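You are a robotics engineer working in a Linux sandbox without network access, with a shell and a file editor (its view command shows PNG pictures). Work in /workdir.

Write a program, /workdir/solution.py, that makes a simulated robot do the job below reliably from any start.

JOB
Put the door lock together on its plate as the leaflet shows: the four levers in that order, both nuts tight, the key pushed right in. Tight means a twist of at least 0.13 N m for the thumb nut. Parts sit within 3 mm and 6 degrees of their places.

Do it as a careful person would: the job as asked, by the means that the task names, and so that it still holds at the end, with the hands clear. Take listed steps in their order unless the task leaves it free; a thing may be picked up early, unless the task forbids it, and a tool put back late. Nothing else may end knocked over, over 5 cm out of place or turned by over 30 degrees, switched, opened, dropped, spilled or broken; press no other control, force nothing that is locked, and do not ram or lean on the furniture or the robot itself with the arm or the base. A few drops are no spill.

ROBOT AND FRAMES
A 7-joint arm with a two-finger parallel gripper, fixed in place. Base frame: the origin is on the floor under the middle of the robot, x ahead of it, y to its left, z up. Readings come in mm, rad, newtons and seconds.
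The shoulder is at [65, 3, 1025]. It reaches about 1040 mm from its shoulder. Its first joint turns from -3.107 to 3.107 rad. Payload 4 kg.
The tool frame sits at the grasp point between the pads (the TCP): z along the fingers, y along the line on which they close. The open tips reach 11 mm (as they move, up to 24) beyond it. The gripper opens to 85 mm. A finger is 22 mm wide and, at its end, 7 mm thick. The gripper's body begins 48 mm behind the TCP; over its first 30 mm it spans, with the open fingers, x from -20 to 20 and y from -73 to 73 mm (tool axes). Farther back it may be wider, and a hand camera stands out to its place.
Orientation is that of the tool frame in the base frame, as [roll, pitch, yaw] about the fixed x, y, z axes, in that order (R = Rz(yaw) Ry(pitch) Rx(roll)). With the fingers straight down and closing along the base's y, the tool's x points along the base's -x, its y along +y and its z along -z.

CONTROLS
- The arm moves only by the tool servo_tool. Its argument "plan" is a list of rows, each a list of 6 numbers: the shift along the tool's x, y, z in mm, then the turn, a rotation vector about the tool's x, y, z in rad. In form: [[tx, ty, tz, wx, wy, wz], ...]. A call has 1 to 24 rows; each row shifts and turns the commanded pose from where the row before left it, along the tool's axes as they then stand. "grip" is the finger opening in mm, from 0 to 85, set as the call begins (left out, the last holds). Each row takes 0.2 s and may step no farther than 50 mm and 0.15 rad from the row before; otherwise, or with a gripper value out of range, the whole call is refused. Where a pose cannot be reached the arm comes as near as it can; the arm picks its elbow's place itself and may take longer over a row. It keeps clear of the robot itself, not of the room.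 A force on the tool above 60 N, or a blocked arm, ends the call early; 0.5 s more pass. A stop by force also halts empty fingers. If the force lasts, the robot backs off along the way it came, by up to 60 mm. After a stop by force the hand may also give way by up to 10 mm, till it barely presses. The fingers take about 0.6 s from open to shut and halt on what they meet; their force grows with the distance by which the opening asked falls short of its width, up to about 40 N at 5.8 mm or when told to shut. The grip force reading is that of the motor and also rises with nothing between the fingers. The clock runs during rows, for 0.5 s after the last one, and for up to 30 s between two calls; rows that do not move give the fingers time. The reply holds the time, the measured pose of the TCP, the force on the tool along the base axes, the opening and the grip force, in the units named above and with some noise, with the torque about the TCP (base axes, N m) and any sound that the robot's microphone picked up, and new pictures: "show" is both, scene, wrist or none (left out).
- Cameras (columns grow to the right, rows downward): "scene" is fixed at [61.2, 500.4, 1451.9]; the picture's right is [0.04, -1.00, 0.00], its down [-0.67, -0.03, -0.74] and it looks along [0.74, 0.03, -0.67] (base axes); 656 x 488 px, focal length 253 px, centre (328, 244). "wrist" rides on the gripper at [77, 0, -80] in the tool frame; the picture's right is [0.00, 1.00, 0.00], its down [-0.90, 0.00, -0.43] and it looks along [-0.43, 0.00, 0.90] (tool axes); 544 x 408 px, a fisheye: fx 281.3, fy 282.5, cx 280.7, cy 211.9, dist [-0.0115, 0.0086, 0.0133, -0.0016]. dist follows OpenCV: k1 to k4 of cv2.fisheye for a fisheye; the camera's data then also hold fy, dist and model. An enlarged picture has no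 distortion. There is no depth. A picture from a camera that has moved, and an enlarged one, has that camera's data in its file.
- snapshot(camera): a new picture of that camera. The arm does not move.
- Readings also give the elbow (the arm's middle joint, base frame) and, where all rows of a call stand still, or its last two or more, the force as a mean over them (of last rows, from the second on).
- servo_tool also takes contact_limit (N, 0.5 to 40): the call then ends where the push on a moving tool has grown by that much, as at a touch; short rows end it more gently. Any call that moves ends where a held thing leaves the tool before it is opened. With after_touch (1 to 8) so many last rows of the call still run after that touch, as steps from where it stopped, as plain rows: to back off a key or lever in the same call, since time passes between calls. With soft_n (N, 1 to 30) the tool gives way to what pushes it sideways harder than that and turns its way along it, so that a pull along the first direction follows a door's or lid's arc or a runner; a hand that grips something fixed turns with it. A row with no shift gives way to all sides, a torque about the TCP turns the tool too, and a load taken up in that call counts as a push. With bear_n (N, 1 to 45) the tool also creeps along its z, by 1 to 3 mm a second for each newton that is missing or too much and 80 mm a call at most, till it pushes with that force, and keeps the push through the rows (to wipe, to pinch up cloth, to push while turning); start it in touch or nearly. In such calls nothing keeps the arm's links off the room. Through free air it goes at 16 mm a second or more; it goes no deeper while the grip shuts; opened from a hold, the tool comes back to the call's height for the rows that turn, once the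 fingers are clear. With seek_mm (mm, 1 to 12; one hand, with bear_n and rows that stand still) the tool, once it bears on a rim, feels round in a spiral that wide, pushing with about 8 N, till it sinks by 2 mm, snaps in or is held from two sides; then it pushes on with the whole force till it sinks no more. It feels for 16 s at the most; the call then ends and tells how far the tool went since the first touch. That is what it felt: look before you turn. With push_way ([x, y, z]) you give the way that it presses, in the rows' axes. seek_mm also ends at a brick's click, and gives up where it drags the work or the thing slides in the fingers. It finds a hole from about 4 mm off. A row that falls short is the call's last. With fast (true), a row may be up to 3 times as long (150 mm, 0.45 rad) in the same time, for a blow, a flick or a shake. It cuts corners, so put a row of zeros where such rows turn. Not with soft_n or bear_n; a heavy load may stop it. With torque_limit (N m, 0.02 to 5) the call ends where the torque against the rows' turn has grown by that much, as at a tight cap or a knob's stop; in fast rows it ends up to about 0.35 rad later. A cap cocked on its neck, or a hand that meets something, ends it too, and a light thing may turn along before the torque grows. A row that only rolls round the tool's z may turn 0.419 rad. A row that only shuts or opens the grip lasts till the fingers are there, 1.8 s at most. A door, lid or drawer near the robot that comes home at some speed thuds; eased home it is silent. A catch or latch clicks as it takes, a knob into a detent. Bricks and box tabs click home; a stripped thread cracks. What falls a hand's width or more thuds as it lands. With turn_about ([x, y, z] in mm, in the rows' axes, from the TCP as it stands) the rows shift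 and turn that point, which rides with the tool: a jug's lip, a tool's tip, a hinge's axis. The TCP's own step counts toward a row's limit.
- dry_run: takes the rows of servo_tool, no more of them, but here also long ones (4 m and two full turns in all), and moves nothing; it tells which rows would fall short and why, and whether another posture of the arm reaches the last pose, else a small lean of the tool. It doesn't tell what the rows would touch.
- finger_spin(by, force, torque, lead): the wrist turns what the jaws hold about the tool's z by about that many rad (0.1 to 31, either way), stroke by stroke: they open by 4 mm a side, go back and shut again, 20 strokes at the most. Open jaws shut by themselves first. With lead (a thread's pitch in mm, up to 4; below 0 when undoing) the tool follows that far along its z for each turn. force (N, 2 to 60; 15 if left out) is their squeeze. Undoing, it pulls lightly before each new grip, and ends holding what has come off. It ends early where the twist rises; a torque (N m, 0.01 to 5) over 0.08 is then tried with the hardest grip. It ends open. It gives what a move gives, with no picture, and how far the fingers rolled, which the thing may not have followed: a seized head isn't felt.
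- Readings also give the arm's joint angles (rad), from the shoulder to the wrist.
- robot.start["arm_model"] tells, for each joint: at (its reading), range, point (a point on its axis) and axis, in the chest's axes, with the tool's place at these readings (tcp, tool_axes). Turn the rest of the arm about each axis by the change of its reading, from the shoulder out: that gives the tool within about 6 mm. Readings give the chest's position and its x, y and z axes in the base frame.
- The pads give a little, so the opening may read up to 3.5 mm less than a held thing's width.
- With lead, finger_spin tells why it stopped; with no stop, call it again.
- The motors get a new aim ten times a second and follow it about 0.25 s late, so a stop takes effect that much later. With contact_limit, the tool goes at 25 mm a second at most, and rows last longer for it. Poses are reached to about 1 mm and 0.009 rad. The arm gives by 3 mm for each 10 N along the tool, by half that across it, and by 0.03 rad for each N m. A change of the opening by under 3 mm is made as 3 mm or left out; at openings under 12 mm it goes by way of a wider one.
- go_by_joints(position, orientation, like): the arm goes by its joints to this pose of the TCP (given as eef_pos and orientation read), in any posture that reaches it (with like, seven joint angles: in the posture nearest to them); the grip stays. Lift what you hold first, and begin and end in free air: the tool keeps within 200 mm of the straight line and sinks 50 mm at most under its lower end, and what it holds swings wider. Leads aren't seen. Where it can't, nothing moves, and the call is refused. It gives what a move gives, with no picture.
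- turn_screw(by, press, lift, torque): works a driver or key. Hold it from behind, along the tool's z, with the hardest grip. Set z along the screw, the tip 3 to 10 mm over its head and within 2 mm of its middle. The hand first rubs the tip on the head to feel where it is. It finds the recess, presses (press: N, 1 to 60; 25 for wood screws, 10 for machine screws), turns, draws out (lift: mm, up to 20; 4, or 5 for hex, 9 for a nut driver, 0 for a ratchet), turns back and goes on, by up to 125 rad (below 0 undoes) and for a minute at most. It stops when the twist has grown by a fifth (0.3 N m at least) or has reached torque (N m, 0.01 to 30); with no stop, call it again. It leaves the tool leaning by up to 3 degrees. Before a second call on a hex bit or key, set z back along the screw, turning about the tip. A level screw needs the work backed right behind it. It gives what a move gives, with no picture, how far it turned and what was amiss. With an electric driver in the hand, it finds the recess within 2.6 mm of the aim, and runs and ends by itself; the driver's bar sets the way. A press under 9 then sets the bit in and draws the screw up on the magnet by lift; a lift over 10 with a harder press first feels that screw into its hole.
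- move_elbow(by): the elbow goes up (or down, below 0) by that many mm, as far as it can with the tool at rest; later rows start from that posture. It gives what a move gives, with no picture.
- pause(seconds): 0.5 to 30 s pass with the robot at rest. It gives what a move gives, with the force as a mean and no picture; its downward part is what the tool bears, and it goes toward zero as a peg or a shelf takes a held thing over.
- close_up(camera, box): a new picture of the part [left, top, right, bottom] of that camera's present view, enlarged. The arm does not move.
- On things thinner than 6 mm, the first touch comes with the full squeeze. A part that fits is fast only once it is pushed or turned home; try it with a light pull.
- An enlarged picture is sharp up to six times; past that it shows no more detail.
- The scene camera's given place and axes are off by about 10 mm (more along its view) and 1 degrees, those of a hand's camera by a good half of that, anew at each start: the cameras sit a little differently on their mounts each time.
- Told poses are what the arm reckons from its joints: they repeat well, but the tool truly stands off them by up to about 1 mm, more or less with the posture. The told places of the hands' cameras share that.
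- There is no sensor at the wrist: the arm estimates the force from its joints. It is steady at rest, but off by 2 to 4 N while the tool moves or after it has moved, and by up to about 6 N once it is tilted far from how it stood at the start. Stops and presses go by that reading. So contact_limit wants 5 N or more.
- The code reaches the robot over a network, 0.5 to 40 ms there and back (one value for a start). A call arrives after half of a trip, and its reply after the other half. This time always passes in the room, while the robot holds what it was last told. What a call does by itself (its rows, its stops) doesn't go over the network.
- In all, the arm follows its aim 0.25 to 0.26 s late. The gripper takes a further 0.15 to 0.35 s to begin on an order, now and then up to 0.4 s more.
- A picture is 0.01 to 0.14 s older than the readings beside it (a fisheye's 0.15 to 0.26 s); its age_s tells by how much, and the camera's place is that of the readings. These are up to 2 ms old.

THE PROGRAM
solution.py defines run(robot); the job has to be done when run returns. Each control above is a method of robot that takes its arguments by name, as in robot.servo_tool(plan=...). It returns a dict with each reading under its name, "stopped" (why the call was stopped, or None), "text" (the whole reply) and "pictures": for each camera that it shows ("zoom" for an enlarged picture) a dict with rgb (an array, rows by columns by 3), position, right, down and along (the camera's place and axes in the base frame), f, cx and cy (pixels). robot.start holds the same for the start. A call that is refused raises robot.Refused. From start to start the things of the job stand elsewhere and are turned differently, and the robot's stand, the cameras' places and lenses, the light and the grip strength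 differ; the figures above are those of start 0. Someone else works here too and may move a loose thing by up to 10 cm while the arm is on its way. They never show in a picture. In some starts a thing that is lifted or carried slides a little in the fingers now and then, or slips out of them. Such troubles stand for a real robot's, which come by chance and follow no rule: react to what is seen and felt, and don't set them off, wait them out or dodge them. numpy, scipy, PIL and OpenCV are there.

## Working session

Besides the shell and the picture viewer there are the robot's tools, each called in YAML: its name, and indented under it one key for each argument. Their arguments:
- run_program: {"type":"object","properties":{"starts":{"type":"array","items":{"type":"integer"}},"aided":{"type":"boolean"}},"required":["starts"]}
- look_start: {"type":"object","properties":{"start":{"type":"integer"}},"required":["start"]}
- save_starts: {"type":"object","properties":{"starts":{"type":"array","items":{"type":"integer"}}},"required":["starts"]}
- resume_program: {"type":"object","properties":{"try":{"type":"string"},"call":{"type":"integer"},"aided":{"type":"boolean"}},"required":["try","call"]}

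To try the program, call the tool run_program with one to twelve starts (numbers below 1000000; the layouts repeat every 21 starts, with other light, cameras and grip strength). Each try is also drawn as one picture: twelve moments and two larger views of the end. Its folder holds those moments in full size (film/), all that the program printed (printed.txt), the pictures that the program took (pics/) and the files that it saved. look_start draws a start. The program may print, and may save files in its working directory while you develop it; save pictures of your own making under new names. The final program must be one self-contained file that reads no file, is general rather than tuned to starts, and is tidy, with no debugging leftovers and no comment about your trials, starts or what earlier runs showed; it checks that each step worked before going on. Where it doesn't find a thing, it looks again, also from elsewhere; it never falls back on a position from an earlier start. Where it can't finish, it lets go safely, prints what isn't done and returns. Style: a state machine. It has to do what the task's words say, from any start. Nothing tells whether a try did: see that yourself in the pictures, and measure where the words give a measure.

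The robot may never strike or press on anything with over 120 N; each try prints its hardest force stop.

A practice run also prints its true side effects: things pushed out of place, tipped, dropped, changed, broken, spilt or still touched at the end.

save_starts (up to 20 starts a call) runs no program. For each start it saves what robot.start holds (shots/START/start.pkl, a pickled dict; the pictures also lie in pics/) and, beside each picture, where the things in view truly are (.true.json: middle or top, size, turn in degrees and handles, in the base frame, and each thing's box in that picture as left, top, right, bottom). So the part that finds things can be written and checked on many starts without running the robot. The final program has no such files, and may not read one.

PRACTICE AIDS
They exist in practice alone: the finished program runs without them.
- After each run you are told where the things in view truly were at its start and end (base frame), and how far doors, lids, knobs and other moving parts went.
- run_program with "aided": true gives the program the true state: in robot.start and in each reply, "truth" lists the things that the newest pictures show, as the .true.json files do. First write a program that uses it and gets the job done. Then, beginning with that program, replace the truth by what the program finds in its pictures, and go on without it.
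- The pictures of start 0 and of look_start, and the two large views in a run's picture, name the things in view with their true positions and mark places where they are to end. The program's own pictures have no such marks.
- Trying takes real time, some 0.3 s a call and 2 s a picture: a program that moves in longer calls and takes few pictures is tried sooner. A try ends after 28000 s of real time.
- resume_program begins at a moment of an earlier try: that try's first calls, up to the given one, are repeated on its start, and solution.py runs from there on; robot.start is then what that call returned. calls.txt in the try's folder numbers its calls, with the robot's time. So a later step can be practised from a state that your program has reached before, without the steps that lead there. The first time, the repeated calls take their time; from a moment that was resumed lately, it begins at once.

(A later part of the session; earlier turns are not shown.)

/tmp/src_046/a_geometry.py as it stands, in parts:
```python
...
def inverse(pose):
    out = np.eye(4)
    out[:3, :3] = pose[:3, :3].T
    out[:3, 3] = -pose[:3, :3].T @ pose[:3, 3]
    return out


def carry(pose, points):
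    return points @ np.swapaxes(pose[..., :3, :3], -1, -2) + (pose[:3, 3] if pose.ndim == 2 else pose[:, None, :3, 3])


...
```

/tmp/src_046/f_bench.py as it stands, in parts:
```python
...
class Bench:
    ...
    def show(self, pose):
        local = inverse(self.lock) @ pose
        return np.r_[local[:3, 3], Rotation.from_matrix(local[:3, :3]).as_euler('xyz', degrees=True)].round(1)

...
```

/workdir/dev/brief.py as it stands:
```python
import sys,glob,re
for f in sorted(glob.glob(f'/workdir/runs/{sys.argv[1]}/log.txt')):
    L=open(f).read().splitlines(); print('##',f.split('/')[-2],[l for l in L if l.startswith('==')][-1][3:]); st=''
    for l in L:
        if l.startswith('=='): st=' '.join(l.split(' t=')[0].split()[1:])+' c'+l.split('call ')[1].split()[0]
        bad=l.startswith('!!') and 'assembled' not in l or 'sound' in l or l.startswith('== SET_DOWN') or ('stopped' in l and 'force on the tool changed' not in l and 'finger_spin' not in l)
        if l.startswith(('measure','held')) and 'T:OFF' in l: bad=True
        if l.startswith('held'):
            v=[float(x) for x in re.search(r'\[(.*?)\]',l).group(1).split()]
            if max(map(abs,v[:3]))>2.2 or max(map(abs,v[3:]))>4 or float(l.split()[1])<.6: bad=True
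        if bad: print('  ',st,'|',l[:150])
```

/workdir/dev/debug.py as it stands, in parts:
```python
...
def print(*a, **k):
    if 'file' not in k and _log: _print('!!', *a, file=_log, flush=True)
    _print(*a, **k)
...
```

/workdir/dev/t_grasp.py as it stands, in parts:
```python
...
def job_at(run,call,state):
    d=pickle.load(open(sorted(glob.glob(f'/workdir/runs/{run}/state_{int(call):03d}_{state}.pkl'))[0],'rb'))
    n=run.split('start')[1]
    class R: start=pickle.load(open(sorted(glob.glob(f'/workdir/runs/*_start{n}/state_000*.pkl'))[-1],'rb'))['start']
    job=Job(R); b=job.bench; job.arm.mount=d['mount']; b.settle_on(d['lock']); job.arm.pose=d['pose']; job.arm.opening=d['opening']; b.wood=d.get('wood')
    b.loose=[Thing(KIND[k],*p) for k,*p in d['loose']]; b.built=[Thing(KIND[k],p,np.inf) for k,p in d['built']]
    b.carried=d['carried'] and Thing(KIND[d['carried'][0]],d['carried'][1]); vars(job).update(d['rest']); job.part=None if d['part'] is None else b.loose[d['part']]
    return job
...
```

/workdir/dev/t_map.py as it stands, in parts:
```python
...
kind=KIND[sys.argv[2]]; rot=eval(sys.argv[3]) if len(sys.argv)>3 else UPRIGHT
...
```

View /workdir/dev/t1.png

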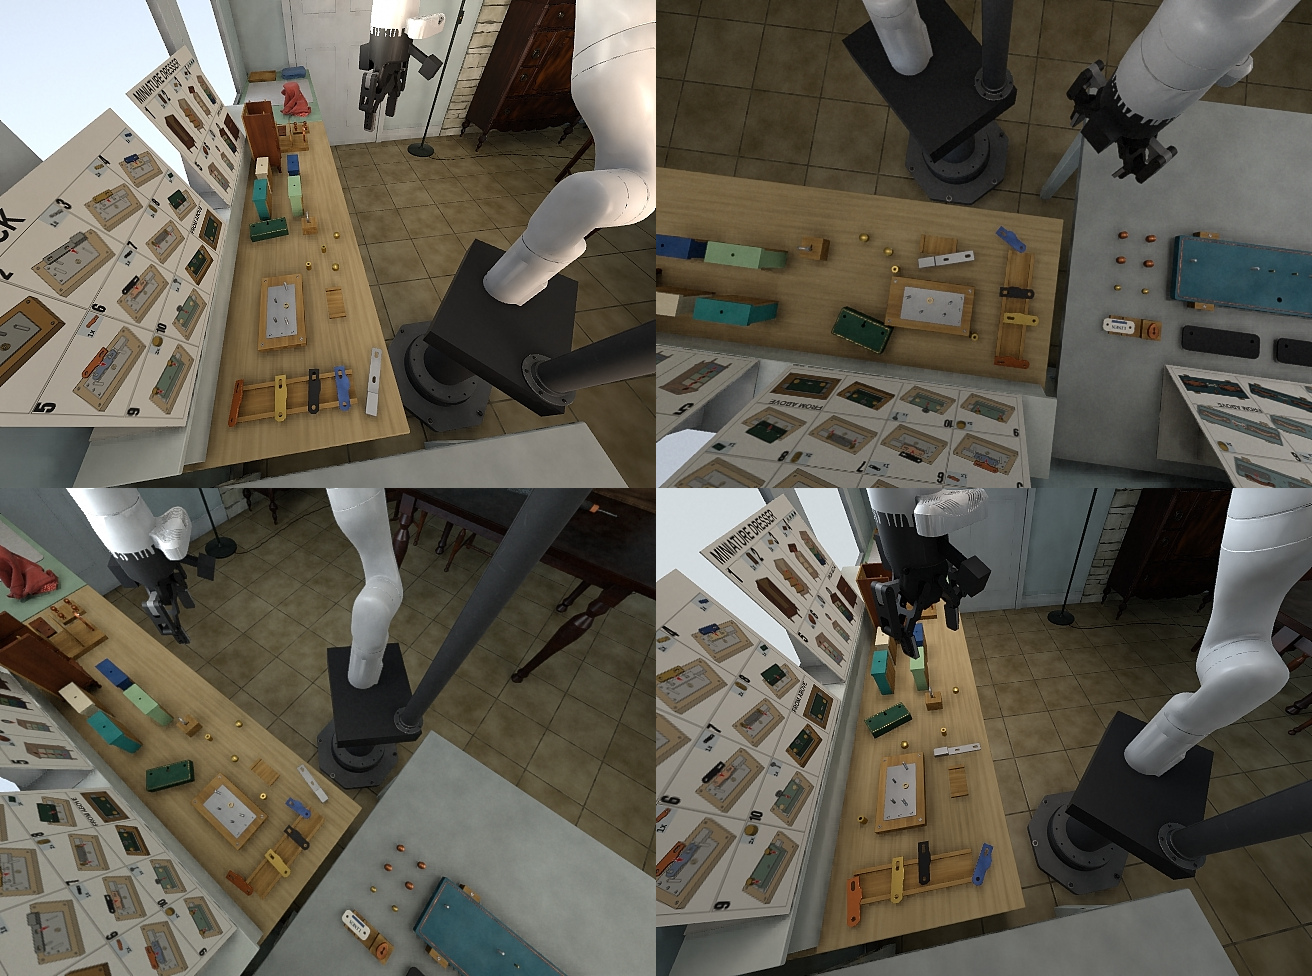

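```bash
cd /workdir && sed -n 167,184p runs/047_start14/log.txt | cut -c1-200; grep -n "BENCH_TOP\b" src/*.py | head; sed -n '/^def furniture/,/^$/p' src/b_models.py; sed -n 398,410p runs/047_start14/calls.txt; cat dev/t_drag.py dev/lib.py | head -70
```

```text
== LOCATE copper lever t=768 call 391 cpu 82
measure copper lever 1.08 [-69.8  92.  -23.1   0.    0.   10.1] 2 True T:ok d=[0.  0.6 0.6] tilt=0/0 yaw+0
check copper lever 98.55 -33.0 False
examine key 10 0.23 [-24.2  -5.2 -21.9  -0.2   1.1  30. ] True T:OFF d=[-146.9  261.4   -0.2] tilt=1/0 yaw+30
examine key 10 0.25 [ -35.6   28.3  -21.5   -2.2    1.8 -174.5] True T:OFF d=[-131.   297.6    0.2] tilt=2/0 yaw-174
plan inf True
== DRAG copper lever t=776 call 398 cpu 85
drag [ -42.3   90.3    5.4 -180.    25.   -90. ] [-186. -270.    0.] 85
last look 1.14 [-0.23  0.74  0.   -0.   -0.   -0.  ]
dragged False [-3.9, 2.1, 4.2]
== LOCATE copper lever t=816 call 408 cpu 85
measure copper lever 0.09 [-201.6 -179.3  -11.9   -0.2   -2.3 -180. ] 2 False T:OFF d=[ -47.4 -132.    12.8] tilt=2/0 yaw+138
!! locate: the copper lever is no longer in its place
== LOCATE copper lever t=822 call 413 cpu 85
!! locate: the copper lever is not to be seen
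== SURVEY copper lever t=822 call 413 cpu 85
examine key 10 0.75 [ 262.4  -85.   -22.1   -0.3   -2.5 -179.9] True T:OFF d=[ 2.5  5.8 -0.4] tilt=2/0 yaw-179
== LOCATE copper lever t=847 call 427 cpu 87
src/b_models.py:87:BENCH_TOP = ((-261, 450), (-224, 131))
src/c_vision.py:258:        bench = eye[:2, None] + (np.array(BENCH_TOP) - eye[:2, None]) * (1 - level / (eye[2] - BENCH))
src/f_bench.py:36:        strays = Boxes.of((*BENCH_TOP[0], *BENCH_TOP[1], BENCH, BENCH + 22)).at(self.lock)
src/g_job.py:223:        walls, limits = obstacles.part(obstacles.tops > floor + 1), np.array(BENCH_TOP) + (30, 0)
def furniture():
    """What stands round the plate, in the lock's frame: bench, sill, leaflets, racks, key block and drawers."""
    rails = [(x - 4, x + 4, -139, 90, BENCH, BENCH + 8) for x in (-205, -155)]
    rails += [(x - 4, x + 4, -149, -108, BENCH, BENCH + 8) for x in (-33, 39)]
    floors = [(-209, -151, -139, 90, BENCH, BENCH + 1.5), (-37, 43, -149, -108, BENCH, BENCH + 1.5)]
    fixed = [(-900, 1200, -228, 140, BENCH - 40, BENCH - 0.7), (-280, 1200, 134, 400, BENCH, 87), (-280, 1200, 118, 400, 68, 87)]
    others = [(243, 287, -108, -64, BENCH, BENCH + 30)] + [(329, 700, y - 21, y + 21, BENCH, BENCH + 89) for y in (-56, 54)]
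    leaflets = Boxes.of((-220, 900, 0, 60, 0, 330)).at(shift(0, 122, 87) @ turn('x', -24))
    return Boxes.of(*rails, *floors, *fixed, *others) + leaflets

398 776.8 s close_up
399 780.7 s servo_tool
400 784.7 s servo_tool
401 784.7 s close_up
402 786.8 s servo_tool
403 793.1 s servo_tool
404 800.1 s servo_tool
405 806.3 s servo_tool
406 811.6 s servo_tool
407 813.1 s pause
408 816.2 s servo_tool
409 819.3 s servo_tool
410 819.3 s close_up
exec(open('/workdir/dev/t_grasp.py').read().split("if __name__")[0])
for a in sys.argv[1:]:
    job=job_at(*a.split(':')); b=job.bench; job.visits[State.HUNT]=job.part.fallen; t=time.time(); c=job.choose_grasp(job.part)[0]; t1=time.time(); d=job.choose_drag(job.part,c)
    print(a,b.show(job.part.pose),round(c,1),round(t1-t,1),round(time.time()-t1,1), d and (b.show(d[0]),(d[1]@b.lock[:3,:2])[::max(1,len(d[1])//5)].round().tolist(),(d[1][-1]@b.lock[:3,:2]).round()))
    if d:
        job.part.pose=shift(*d[1][-1])@job.part.pose; c,g,o=job.choose_grasp(job.part); print('   then',round(c,1),g and (b.show(b.lock@g.pose),g.width,round(g.cost,1)))
import glob, pickle, sys, json, os
for _f in sorted(glob.glob('/workdir/src/[a-z]_*.py')): exec(compile(open(_f).read(), _f, 'exec'))
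np.set_printoptions(precision=2, suppress=True, linewidth=170)
class Fake:
    def __init__(s, n): s.start = pickle.load(open(f'/workdir/shots/{n}/start.pkl', 'rb'))
def tile(ims, cols, out='/workdir/dev/t1.png'):
    W=max(i.shape[1] for i in ims); H=max(i.shape[0] for i in ims)
    ims=[cv2.copyMakeBorder(i,0,H-i.shape[0],0,W-i.shape[1],cv2.BORDER_CONSTANT) for i in ims]
    while len(ims)%cols: ims.append(np.zeros_like(ims[0]))
    cv2.imwrite(out,np.vstack([np.hstack(ims[i:i+cols]) for i in range(0,len(ims),cols)]))
def overlay(pic, items=(), text='', gamma=1.0):
    im=(255*(pic.rgb[:,:,::-1]/255.)**gamma).astype(np.uint8).copy()
    for it in items:
        shape,pose=it[:2]; col=it[2] if len(it)>2 else (0,0,255)
        pts,_,_,o=pic.edges_of(shape,pose,Boxes())
        for q,k in zip(pic.project(carry(pose,pts)),o): cv2.circle(im,(int(q[0]*16),int(q[1]*16)),14,col if k else (255,255,0),-1,cv2.LINE_AA,4)
    cv2.putText(im,text,(4,16),0,.5,(255,255,255),1,cv2.LINE_AA)
    return im
def load(n, run=None):
    f=sorted(glob.glob(f'/workdir/runs/{run or "0??"}_start{n}/data.pkl'))[-1]
    d=pickle.load(open(f,'rb'))
    for k in ('cal','survey'): d[k]=[Picture(a,b,c,d['mount']) for a,b,c in d[k]]
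    return d
def note(*a): print(*[round(float(x), 2) if isinstance(x, (float, np.floating)) else x for x in a])
def keep(*a): pass
def truth(*a): return ''
KIND={k.name:k for k in KINDS}
def kept(f):
    tag,k,ps,pose=pickle.load(open(f,'rb')); return tag,KIND.get(k),[Picture(*p) for p in ps],pose
```

View /workdir/runs/047_start14/film.png

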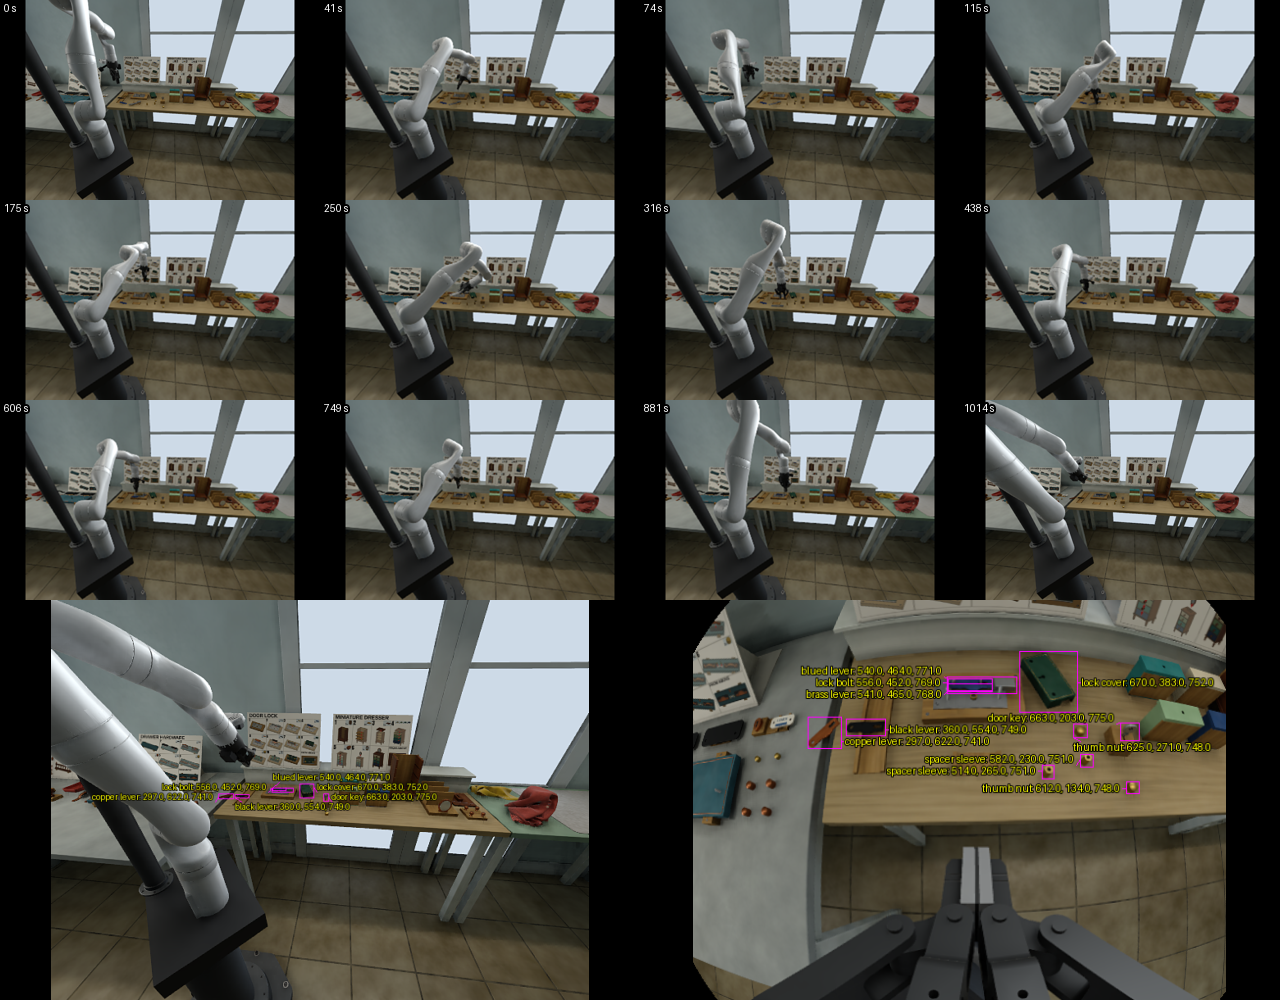

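```bash
cd /workdir && cat dev/t_why.py dev/t_map.py; ls runs/047_start14/state_39*; cat dev/t_grasp.py; sed -n '/^def finger_reach/,$p' src/b_models.py
```

```text
exec(open('/workdir/dev/t_grasp.py').read().split("if __name__")[0])
job=job_at(*sys.argv[1].split(':')); b=job.bench; part=job.part; ob=b.obstacles(part)
print(b.show(part.pose), 'shoulder', carry(inverse(b.lock), job.arm.shoulder))
rows=[]
for g in part.kind.grasps:
    tool=part.pose@g.pose; lean=angle_between(tool[:3,2],-UP)
    if lean>62: continue
    reach=all(job.arm.joints_for(tool@shift(z=-k)) is not None for k in (0,55))
    hand=padded_hand(min(85,max(g.width+5,14)),g.width,0.8)
    gaps=[hand.at(tool@shift(z=-k)).gap(ob) for k in (0,25,55)]
    h=hand.at(tool); worst=min(((h.part([i]).gap(ob.part([j])),i,j) for i in range(len(h.centres)) for j in range(len(ob.centres))))if min(gaps)>-3 else None
    rows.append((min(gaps),reach,round(lean),g.width,round(g.cost,1),b.show(tool),worst))
rows.sort(key=lambda r:-r[0])
for r in rows[:10]: print(r)
exec(open('/workdir/dev/t_grasp.py').read().split("if __name__")[0])
job=job_at(*sys.argv[1].split(':')); b=job.bench
kind=KIND[sys.argv[2]]; rot=eval(sys.argv[3]) if len(sys.argv)>3 else UPRIGHT
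b.built=[Thing(s.kind,b.lock@s.seat,np.inf) for s in STEPS[:[s.kind for s in STEPS].index(kind)]]
xs=(-240,-120,-40,40,120,200,260,300)
print('   ',xs)
for y in (122,115,108,100,90,75,62,-205):
    row=[]
    for x in xs:
        job.part=Thing(kind,b.lock@kind.laid(rot,np.array([x,y,BENCH]))); b.loose=[job.part]
        c,g,o=job.choose_grasp(job.part); row.append('%5.1f/%2d'%(c,angle_between((job.part.pose@g.pose)[:3,2],-UP)) if g else '   -    ')
    print(y,*row)
runs/047_start14/state_391_LOCATE.pkl
runs/047_start14/state_398_DRAG.pkl
# t_grasp.py run call STATE : what choose_grasp says in that state
exec(open('/workdir/dev/lib.py').read())
import time
def job_at(run,call,state):
    d=pickle.load(open(sorted(glob.glob(f'/workdir/runs/{run}/state_{int(call):03d}_{state}.pkl'))[0],'rb'))
    n=run.split('start')[1]
    class R: start=pickle.load(open(sorted(glob.glob(f'/workdir/runs/*_start{n}/state_000*.pkl'))[-1],'rb'))['start']
    job=Job(R); b=job.bench; job.arm.mount=d['mount']; b.settle_on(d['lock']); job.arm.pose=d['pose']; job.arm.opening=d['opening']; b.wood=d.get('wood')
    b.loose=[Thing(KIND[k],*p) for k,*p in d['loose']]; b.built=[Thing(KIND[k],p,np.inf) for k,p in d['built']]
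    b.carried=d['carried'] and Thing(KIND[d['carried'][0]],d['carried'][1]); vars(job).update(d['rest']); job.part=None if d['part'] is None else b.loose[d['part']]
    return job
if __name__=='__main__':
  for a in sys.argv[1:]:
    job=job_at(*a.split(':')); t=time.time(); c,g,o=job.choose_grasp(job.part); b=job.bench
    print(a,b.show(job.part.pose),round(c,1),g and (b.show(b.lock@g.pose),g.width,round(g.cost,1),o,'lean',round(angle_between((job.part.pose@g.pose)[:3,2],-UP)),bool(job.seating(inverse(g.pose),g.width))),round(time.time()-t,1))
def finger_reach(opening):
    """How far the fingertips stand beyond the TCP."""
    return np.sqrt(57.1 ** 2 - (opening / 2 - 6.2) ** 2) - 33.1


def fingers(opening, least=None):
    """The fingers at this opening, or all the room that they sweep down to the least opening."""
    least = opening if least is None else least
    inner, outer, tip, root = least / 2, opening / 2, finger_reach(least), finger_reach(opening)
    one = Boxes.of((-11, 11, inner, outer + 7, root - 38, tip), (-8, 8, outer + 7, outer + 13, root - 42, tip - 7),
                   (-19.5, 19.5, inner, outer + 31, root - 58, tip - 39),
                   (-20, 20, 6 + inner / 2, 54 + outer / 2, -62, root - 58), (-20, 20, 0, 66 + outer / 4, -97, -62))
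    return one + one.at(turn('z', 180))


@functools.lru_cache(maxsize=None)
def padded_hand(opening, least, sideways, ahead=0.0, behind=3.0):
    """The hand with some air round it: a little at the fingertips and more farther back."""
    both = fingers(opening, least)
    return (both.part([0, 1, 5, 6]).grown((sideways, sideways, ahead)) + both.part([2, 3, 4, 7, 8, 9]).grown(behind)
            + WRIST.grown(4 + 2 * sideways))


def slack(width):
    """The opening that lets go of a thing of this width."""
    return min(85, max(width + 8, 15))


def open_hand(width, sideways, ahead):
    return padded_hand(slack(width), width, sideways, ahead)


WRIST = (Boxes.of((-19, 19, -25, 25, -65, -51), (-57, -30, -18, 18, -125, -87), (38, 101, -13, 13, -128, -86),
                  (38, 82, -50, 50, -177, -142), (-48, 48, -60, 60, -360, -255)) + Boxes.post(0, 0, 39, -260, -103))
SHUT_HAND = padded_hand(0, 0, 0.5, -1.5)
PLATE = plate_shape()
```

```bash
cd /workdir && python3 dev/t_why.py 047_start14:398:DRAG | cut -c1-220; python3 dev/t_map.py 047_start14:398:DRAG 'copper lever' "turn('z',10)"; python3 - <<'E'
exec(open('/workdir/dev/t_grasp.py').read().split("if __name__")[0])
job=job_at('047_start14',398,'DRAG'); b=job.bench
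for t in b.loose: print(t.kind.name, carry(inverse(b.lock),t.middle), b.show(t.pose))
E
```

```text
[-69.8  92.  -23.    0.    0.   10.1] shoulder [ -17.16 -658.24  261.73]
(np.float64(-0.7785313821872677), True, 35, 75, np.float64(18.8), array([ -42.3,   94.7,   -4.8, -180. ,  -35. ,  100.1]), (np.float64(-0.7785313821872677), 12, 12))
(np.float64(-0.8985969764675641), True, 35, 75, np.float64(15.0), array([ -42.3,   94.5,   -5.3, -180. ,  -35. ,  100.1]), (np.float64(-0.8985969764675641), 11, 21))
(np.float64(-1.1349251772823354), True, 25, 75, np.float64(24.8), array([-42.3,  94.8,  -5.2, 180. ,  25. , -79.9]), (np.float64(-1.1349251772823354), 12, 21))
(np.float64(-1.2548234959045974), True, 25, 75, np.float64(17.7), array([-42.3,  94.5,  -5.7, 180. ,  25. , -79.9]), (np.float64(-1.2548234959045974), 12, 21))
(np.float64(-1.4244350210456127), True, 25, 75, np.float64(15.5), array([-42.7,  96.8,  -5.2, 180. ,  25. , -79.9]), (np.float64(-1.4244350210456127), 12, 21))
(np.float64(-1.42443502104573), True, 25, 75, np.float64(13.0), array([-42.1,  93.7,  -6.8, 180. ,  25. , -79.9]), (np.float64(-1.42443502104573), 12, 21))
(np.float64(-1.4244350210457655), True, 25, 75, np.float64(12.6), array([-42.6,  96.5,  -5.7, 180. ,  25. , -79.9]), (np.float64(-1.4244350210457655), 12, 21))
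(np.float64(-1.4244350210457797), True, 25, 75, np.float64(15.2), array([-43. ,  98.8,  -5.2, 180. ,  25. , -79.9]), (np.float64(-1.4244350210457797), 12, 21))
(np.float64(-1.4244350210458472), True, 25, 75, np.float64(10.3), array([-42.5,  95.7,  -6.8, 180. ,  25. , -79.9]), (np.float64(-1.4244350210458472), 12, 21))
(np.float64(-1.424435021045929), True, 25, 75, np.float64(12.0), array([-43. ,  98.4,  -5.7, 180. ,  25. , -79.9]), (np.float64(-1.424435021045929), 12, 21))
    (-240, -120, -40, 40, 120, 200, 260, 300)
122    -        -        -        -        -        -        -        -    
115    -        -        -        -        -        -        -        -    
108  23.9/34  23.9/34  30.2/29    -      23.9/34  23.9/34    -        -    
100  19.9/24  22.8/29  21.6/29    -      21.6/29  21.6/29    -        -    
90  17.6/19    -      19.9/24    -      19.9/24  19.9/24    -        -    
75    -        -      16.9/14  16.9/14  16.9/14  16.9/14    -        -    
62    -        -        -        -        -      13.7/14  44.9/56  44.9/56
-205   2.4/ 0   2.4/ 0   2.4/ 0   2.4/ 0   2.4/ 0   2.4/ 0   2.4/ 0   2.4/ 0
cover [143.58  44.2   -9.87] [143.4  44.2 -22.4  -0.6   0.3 -69.5]
key [264.57 -88.07  11.68] [264.4 -85.3 -21.8  -0.    0.3   0. ]
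nut [190.4  -66.98 -14.43] [190.3 -67.  -22.4  -0.5   1.   -0.3]
nut [ 277.41 -172.71  -13.95] [ 277.3 -172.8  -21.9   -0.4    0.8    0.1]
sleeve [ 188.45 -126.    -11.84] [ 188.4 -125.8  -22.8    1.1    0.4   -0.1]
sleeve [ 115.56 -149.31  -11.99] [ 115.6 -149.3  -23.     0.1    0.     0.1]
black lever [-197.71  -53.51  -14.33] [-225.   -49.7  -15.6   -0.1    0.4   -4.9]
copper lever [-42.34  94.82 -21.5 ] [-69.8  92.  -23.    0.    0.   10.1]
```

```bash
cd /workdir && ls runs/047_start3/state_9[01]*; python3 dev/t_why.py 047_start3:910:RECOVER | cut -c1-220; python3 dev/brief.py '047_start3' | cut -c1-200; sed -n '/^def cover_shape/,/^$/p;/^def plate_shape/,/^$/p' src/b_models.py
```

```text
runs/047_start3/state_910_RECOVER.pkl
runs/047_start3/state_911_LOCATE.pkl
[  3.5   2.2   7.5 -15.5  -0.3  -0.5] shoulder [ -63.88 -657.12  261.46]
(np.float64(10.0086496315522), False, 19, 58, np.float64(3.0), array([ -13.4,   11.4,   40. , -164.3,    9.9, -177.8]), (np.float64(10.0086496315522), 0, 40))
(np.float64(10.008649631552194), False, 19, 58, np.float64(3.0), array([-13.4,  11.4,  40. , 164.3,  -9.9,   2.2]), (np.float64(10.008649631552194), 2, 40))
(np.float64(9.945489977546954), False, 25, 58, np.float64(4.1), array([ -15. ,   11.6,   41. , -163.5,   19.5, -175. ]), (np.float64(9.945489977546954), 0, 40))
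(np.float64(9.945489977546947), False, 25, 58, np.float64(4.1), array([-15. ,  11.6,  41. , 163.5, -19.5,   5. ]), (np.float64(9.945489977546947), 2, 40))
(np.float64(9.882046343833688), False, 34, 58, np.float64(5.1), array([ -16.2,   11.7,   41.2, -162.2,   29.1, -171.7]), (np.float64(9.882046343833688), 0, 40))
(np.float64(9.882046343833677), False, 34, 58, np.float64(5.1), array([-16.2,  11.7,  41.2, 162.2, -29.1,   8.3]), (np.float64(9.882046343833677), 2, 40))
(np.float64(9.87499842708752), False, 19, 58, np.float64(1.8), array([   1.6,   11.2,   40.1, -164.3,    9.9, -177.8]), (np.float64(9.87499842708752), 0, 40))
(np.float64(9.874998427087514), False, 19, 58, np.float64(1.8), array([  1.6,  11.2,  40.1, 164.3,  -9.9,   2.2]), (np.float64(9.874998427087514), 2, 40))
(np.float64(9.861670506607132), False, 15, 58, np.float64(2.0), array([-11.6,  10.9,  38.5, 164.5,  -0.3,  -0.5]), (np.float64(9.861670506607132), 2, 40))
(np.float64(9.861670506607132), False, 15, 58, np.float64(2.0), array([ -11.6,   10.9,   38.5, -164.5,    0.3,  179.5]), (np.float64(9.861670506607132), 0, 40))
## 047_start3 FINISH cover t=2623 call 1125 cpu 387
   ALIGN bolt c66 | !! align: the arm was stopped on its way
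   HUNT bolt c72 | measure bolt 0.14 [-30.6  16.2  -4.   -4.   -1.5   0.8] 2 True T:OFF d=[-10.2   1.   -1.9] tilt=4/0 yaw+39
   ALIGN brass lever c150 | !! align: the arm was stopped on its way
   HUNT brass lever c157 | measure brass lever 0.58 [-30.1  11.5   2.3 -10.4  -0.9  -0.2] 2 False T:OFF d=[ -8.7 -29.6   3.8] tilt=10/168 yaw+2
   SET_DOWN brass lever c193 | == SET_DOWN brass lever t=383 call 193 cpu 45
   SET_DOWN brass lever c234 | == SET_DOWN brass lever t=501 call 234 cpu 81
   ALIGN blued lever c318 | !! align: the arm was stopped on its way
   ALIGN copper lever c377 | !! align: the arm was stopped on its way
   ALIGN black lever c461 | !! align: the arm was stopped on its way
   HUNT black lever c468 | measure black lever 0.82 [-33.4  13.1  10.   -0.9  -0.6   0.2] 2 False T:OFF d=[26.7  6.4  3.1] tilt=1/161 yaw+34
   PICK black lever c488 |   stopped: servo_tool stopped in row 5: the held thing left the tool; the commanded pose is now the measured one
   PICK black lever c488 | !! pick: the black lever is not in the fingers
   HUNT black lever c505 | measure black lever 0.84 [-33.9  13.1   9.7  -0.8  -0.5  -0.2] 2 False T:OFF d=[25.2  8.7  2.8] tilt=0/160 yaw+32
   SET_DOWN black lever c553 | == SET_DOWN black lever t=1200 call 553 cpu 114
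   SET_DOWN black lever c591 | == SET_DOWN black lever t=1309 call 591 cpu 163
   PICK left sleeve c666 | !! the sleeve seems to have moved
   LOCATE left sleeve c671 | measure sleeve 0.0 [-75.5  83.3 -14.   -0.    0.   -0.5] 2 True T:OFF d=[-52.2  50.3   9.4] tilt=0/0 yaw+0
   LOCATE left sleeve c671 | !! locate: the sleeve is no longer in its place
   ALIGN left sleeve c697 | !! align: the arm was stopped on its way
   HUNT left sleeve c703 | measure sleeve 0.41 [-44.1  -5.8   3.8   5.9   5.9   0.3] 2 False T:OFF d=[ 59.4 -53.3  32. ] tilt=8/90 yaw+0
   LOCATE right sleeve c758 | measure sleeve 0.44 [  94.3 -134.9   -5.8  179.5   16.1  122.6] 3 True T:OFF d=[  10.2 -186.9  -27.1] tilt=163/0 yaw+0
   LOCATE right sleeve c758 | !! locate: the sleeve is no longer in its place
   LOCATE right sleeve c778 | measure sleeve 0.42 [  -1.5   -3.8  -10.6   -6.3   20.2 -108.9] 3 True T:OFF d=[ 33.9 -26.3 -11. ] tilt=21/0 yaw+0
   LOCATE right sleeve c778 | !! locate: the sleeve is no longer in its place
   ALIGN right sleeve c820 | !! align: the arm was stopped on its way
   ALIGN cover c874 | !! align: the arm was stopped on its way
   HUNT cover c881 | measure cover 0.44 [ 3.7  4.5  4.2 -7.2  0.1 -0.4] 2 True T:OFF d=[ 0.4 -1.4 -3. ] tilt=7/15 yaw+0
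   LOCATE cover c898 | !! locate: the cover cannot be reached
   LOCATE cover c911 | !! locate: the cover cannot be reached
   LOCATE cover c924 | !! locate: the cover cannot be reached
   LOCATE cover c937 | !! locate: the cover cannot be reached
   LOCATE cover c954 | !! locate: the cover cannot be reached
   LOCATE cover c967 | !! locate: the cover cannot be reached
   LOCATE cover c979 | !! locate: the cover cannot be reached
   LOCATE cover c994 | !! locate: the cover cannot be reached
   LOCATE cover c1009 | !! locate: the cover cannot be reached
   LOCATE cover c1021 | !! locate: the cover cannot be reached
   LOCATE cover c1035 | !! locate: the cover cannot be reached
   LOCATE cover c1050 | !! locate: the cover cannot be reached
   LOCATE cover c1065 | !! locate: the cover cannot be reached
   LOCATE cover c1079 | !! locate: the cover cannot be reached
   FINISH cover c1125 | !! Not done: cover, left nut, right nut, key
def plate_shape():
    boxes = Boxes.of((-88, 88, -50.5, 50.5, BENCH, -2.5), (-70, 58, -34, 34, -2.5, 0)) + Boxes.post(*BUSH, 6.2, 0, 5.3)
    shape = Shape(boxes).wall([(-69.9, -33.7), (57.8, -33.7), (57.8, 33.7), (-69.9, 33.7)], -2.5, 0, spacing=2.5)
    shape.rim(circle(*BUSH, 6.15), 5.3, 0).rim(circle(*BUSH, 3.8), 5.3, 0, hole=True)
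    for x, y, radius, tip, top in [pin + (PIN_TOP,) for pin in PINS] + [stud + (3, 1.95, STUD_TOP) for stud in STUDS]:
        shape.rim(circle(x, y, tip), top, top - 30).rod(x, y, radius, 2, top - 3, 3)
        shape.boxes = shape.solid = shape.boxes + Boxes.of((x - radius, x + radius, y - radius, y + radius, 0, top))
    for x, y in itertools.product((-80, 80), (-42, 42)):
        shape.rim(circle(x, y, 3), -1.9, -2.5)
    return shape

def cover_shape():
    shape = Shape(Boxes.of((-57, 57, -29, 29, 0, 25)))
    shape.rim(rounded(-57, 57, 29, 3), 25, 0, spacing=2.5)
    shape.rim(rounded(-57, 57, 29, 1), 0, 25, spacing=2.5, keep=lambda x, y: (x < 55) | (y < 0))
    keyhole = np.r_[arc(*BUSH, 4.2, -57, 237), arc(0, -20.7, 2.3, 180, 360)]
    for outline in [circle(*stud, 3.6) for stud in STUDS] + [keyhole]:
        shape.rim(outline, 25, 24.9, hole=True, spacing=0.7)
    for trim in (-0.45, 0.45):
        shape.rim(rounded(-54 - trim, 54 + trim, 26 + trim, 3 + trim), 25.3, 25.25, spacing=4)
    return shape
```

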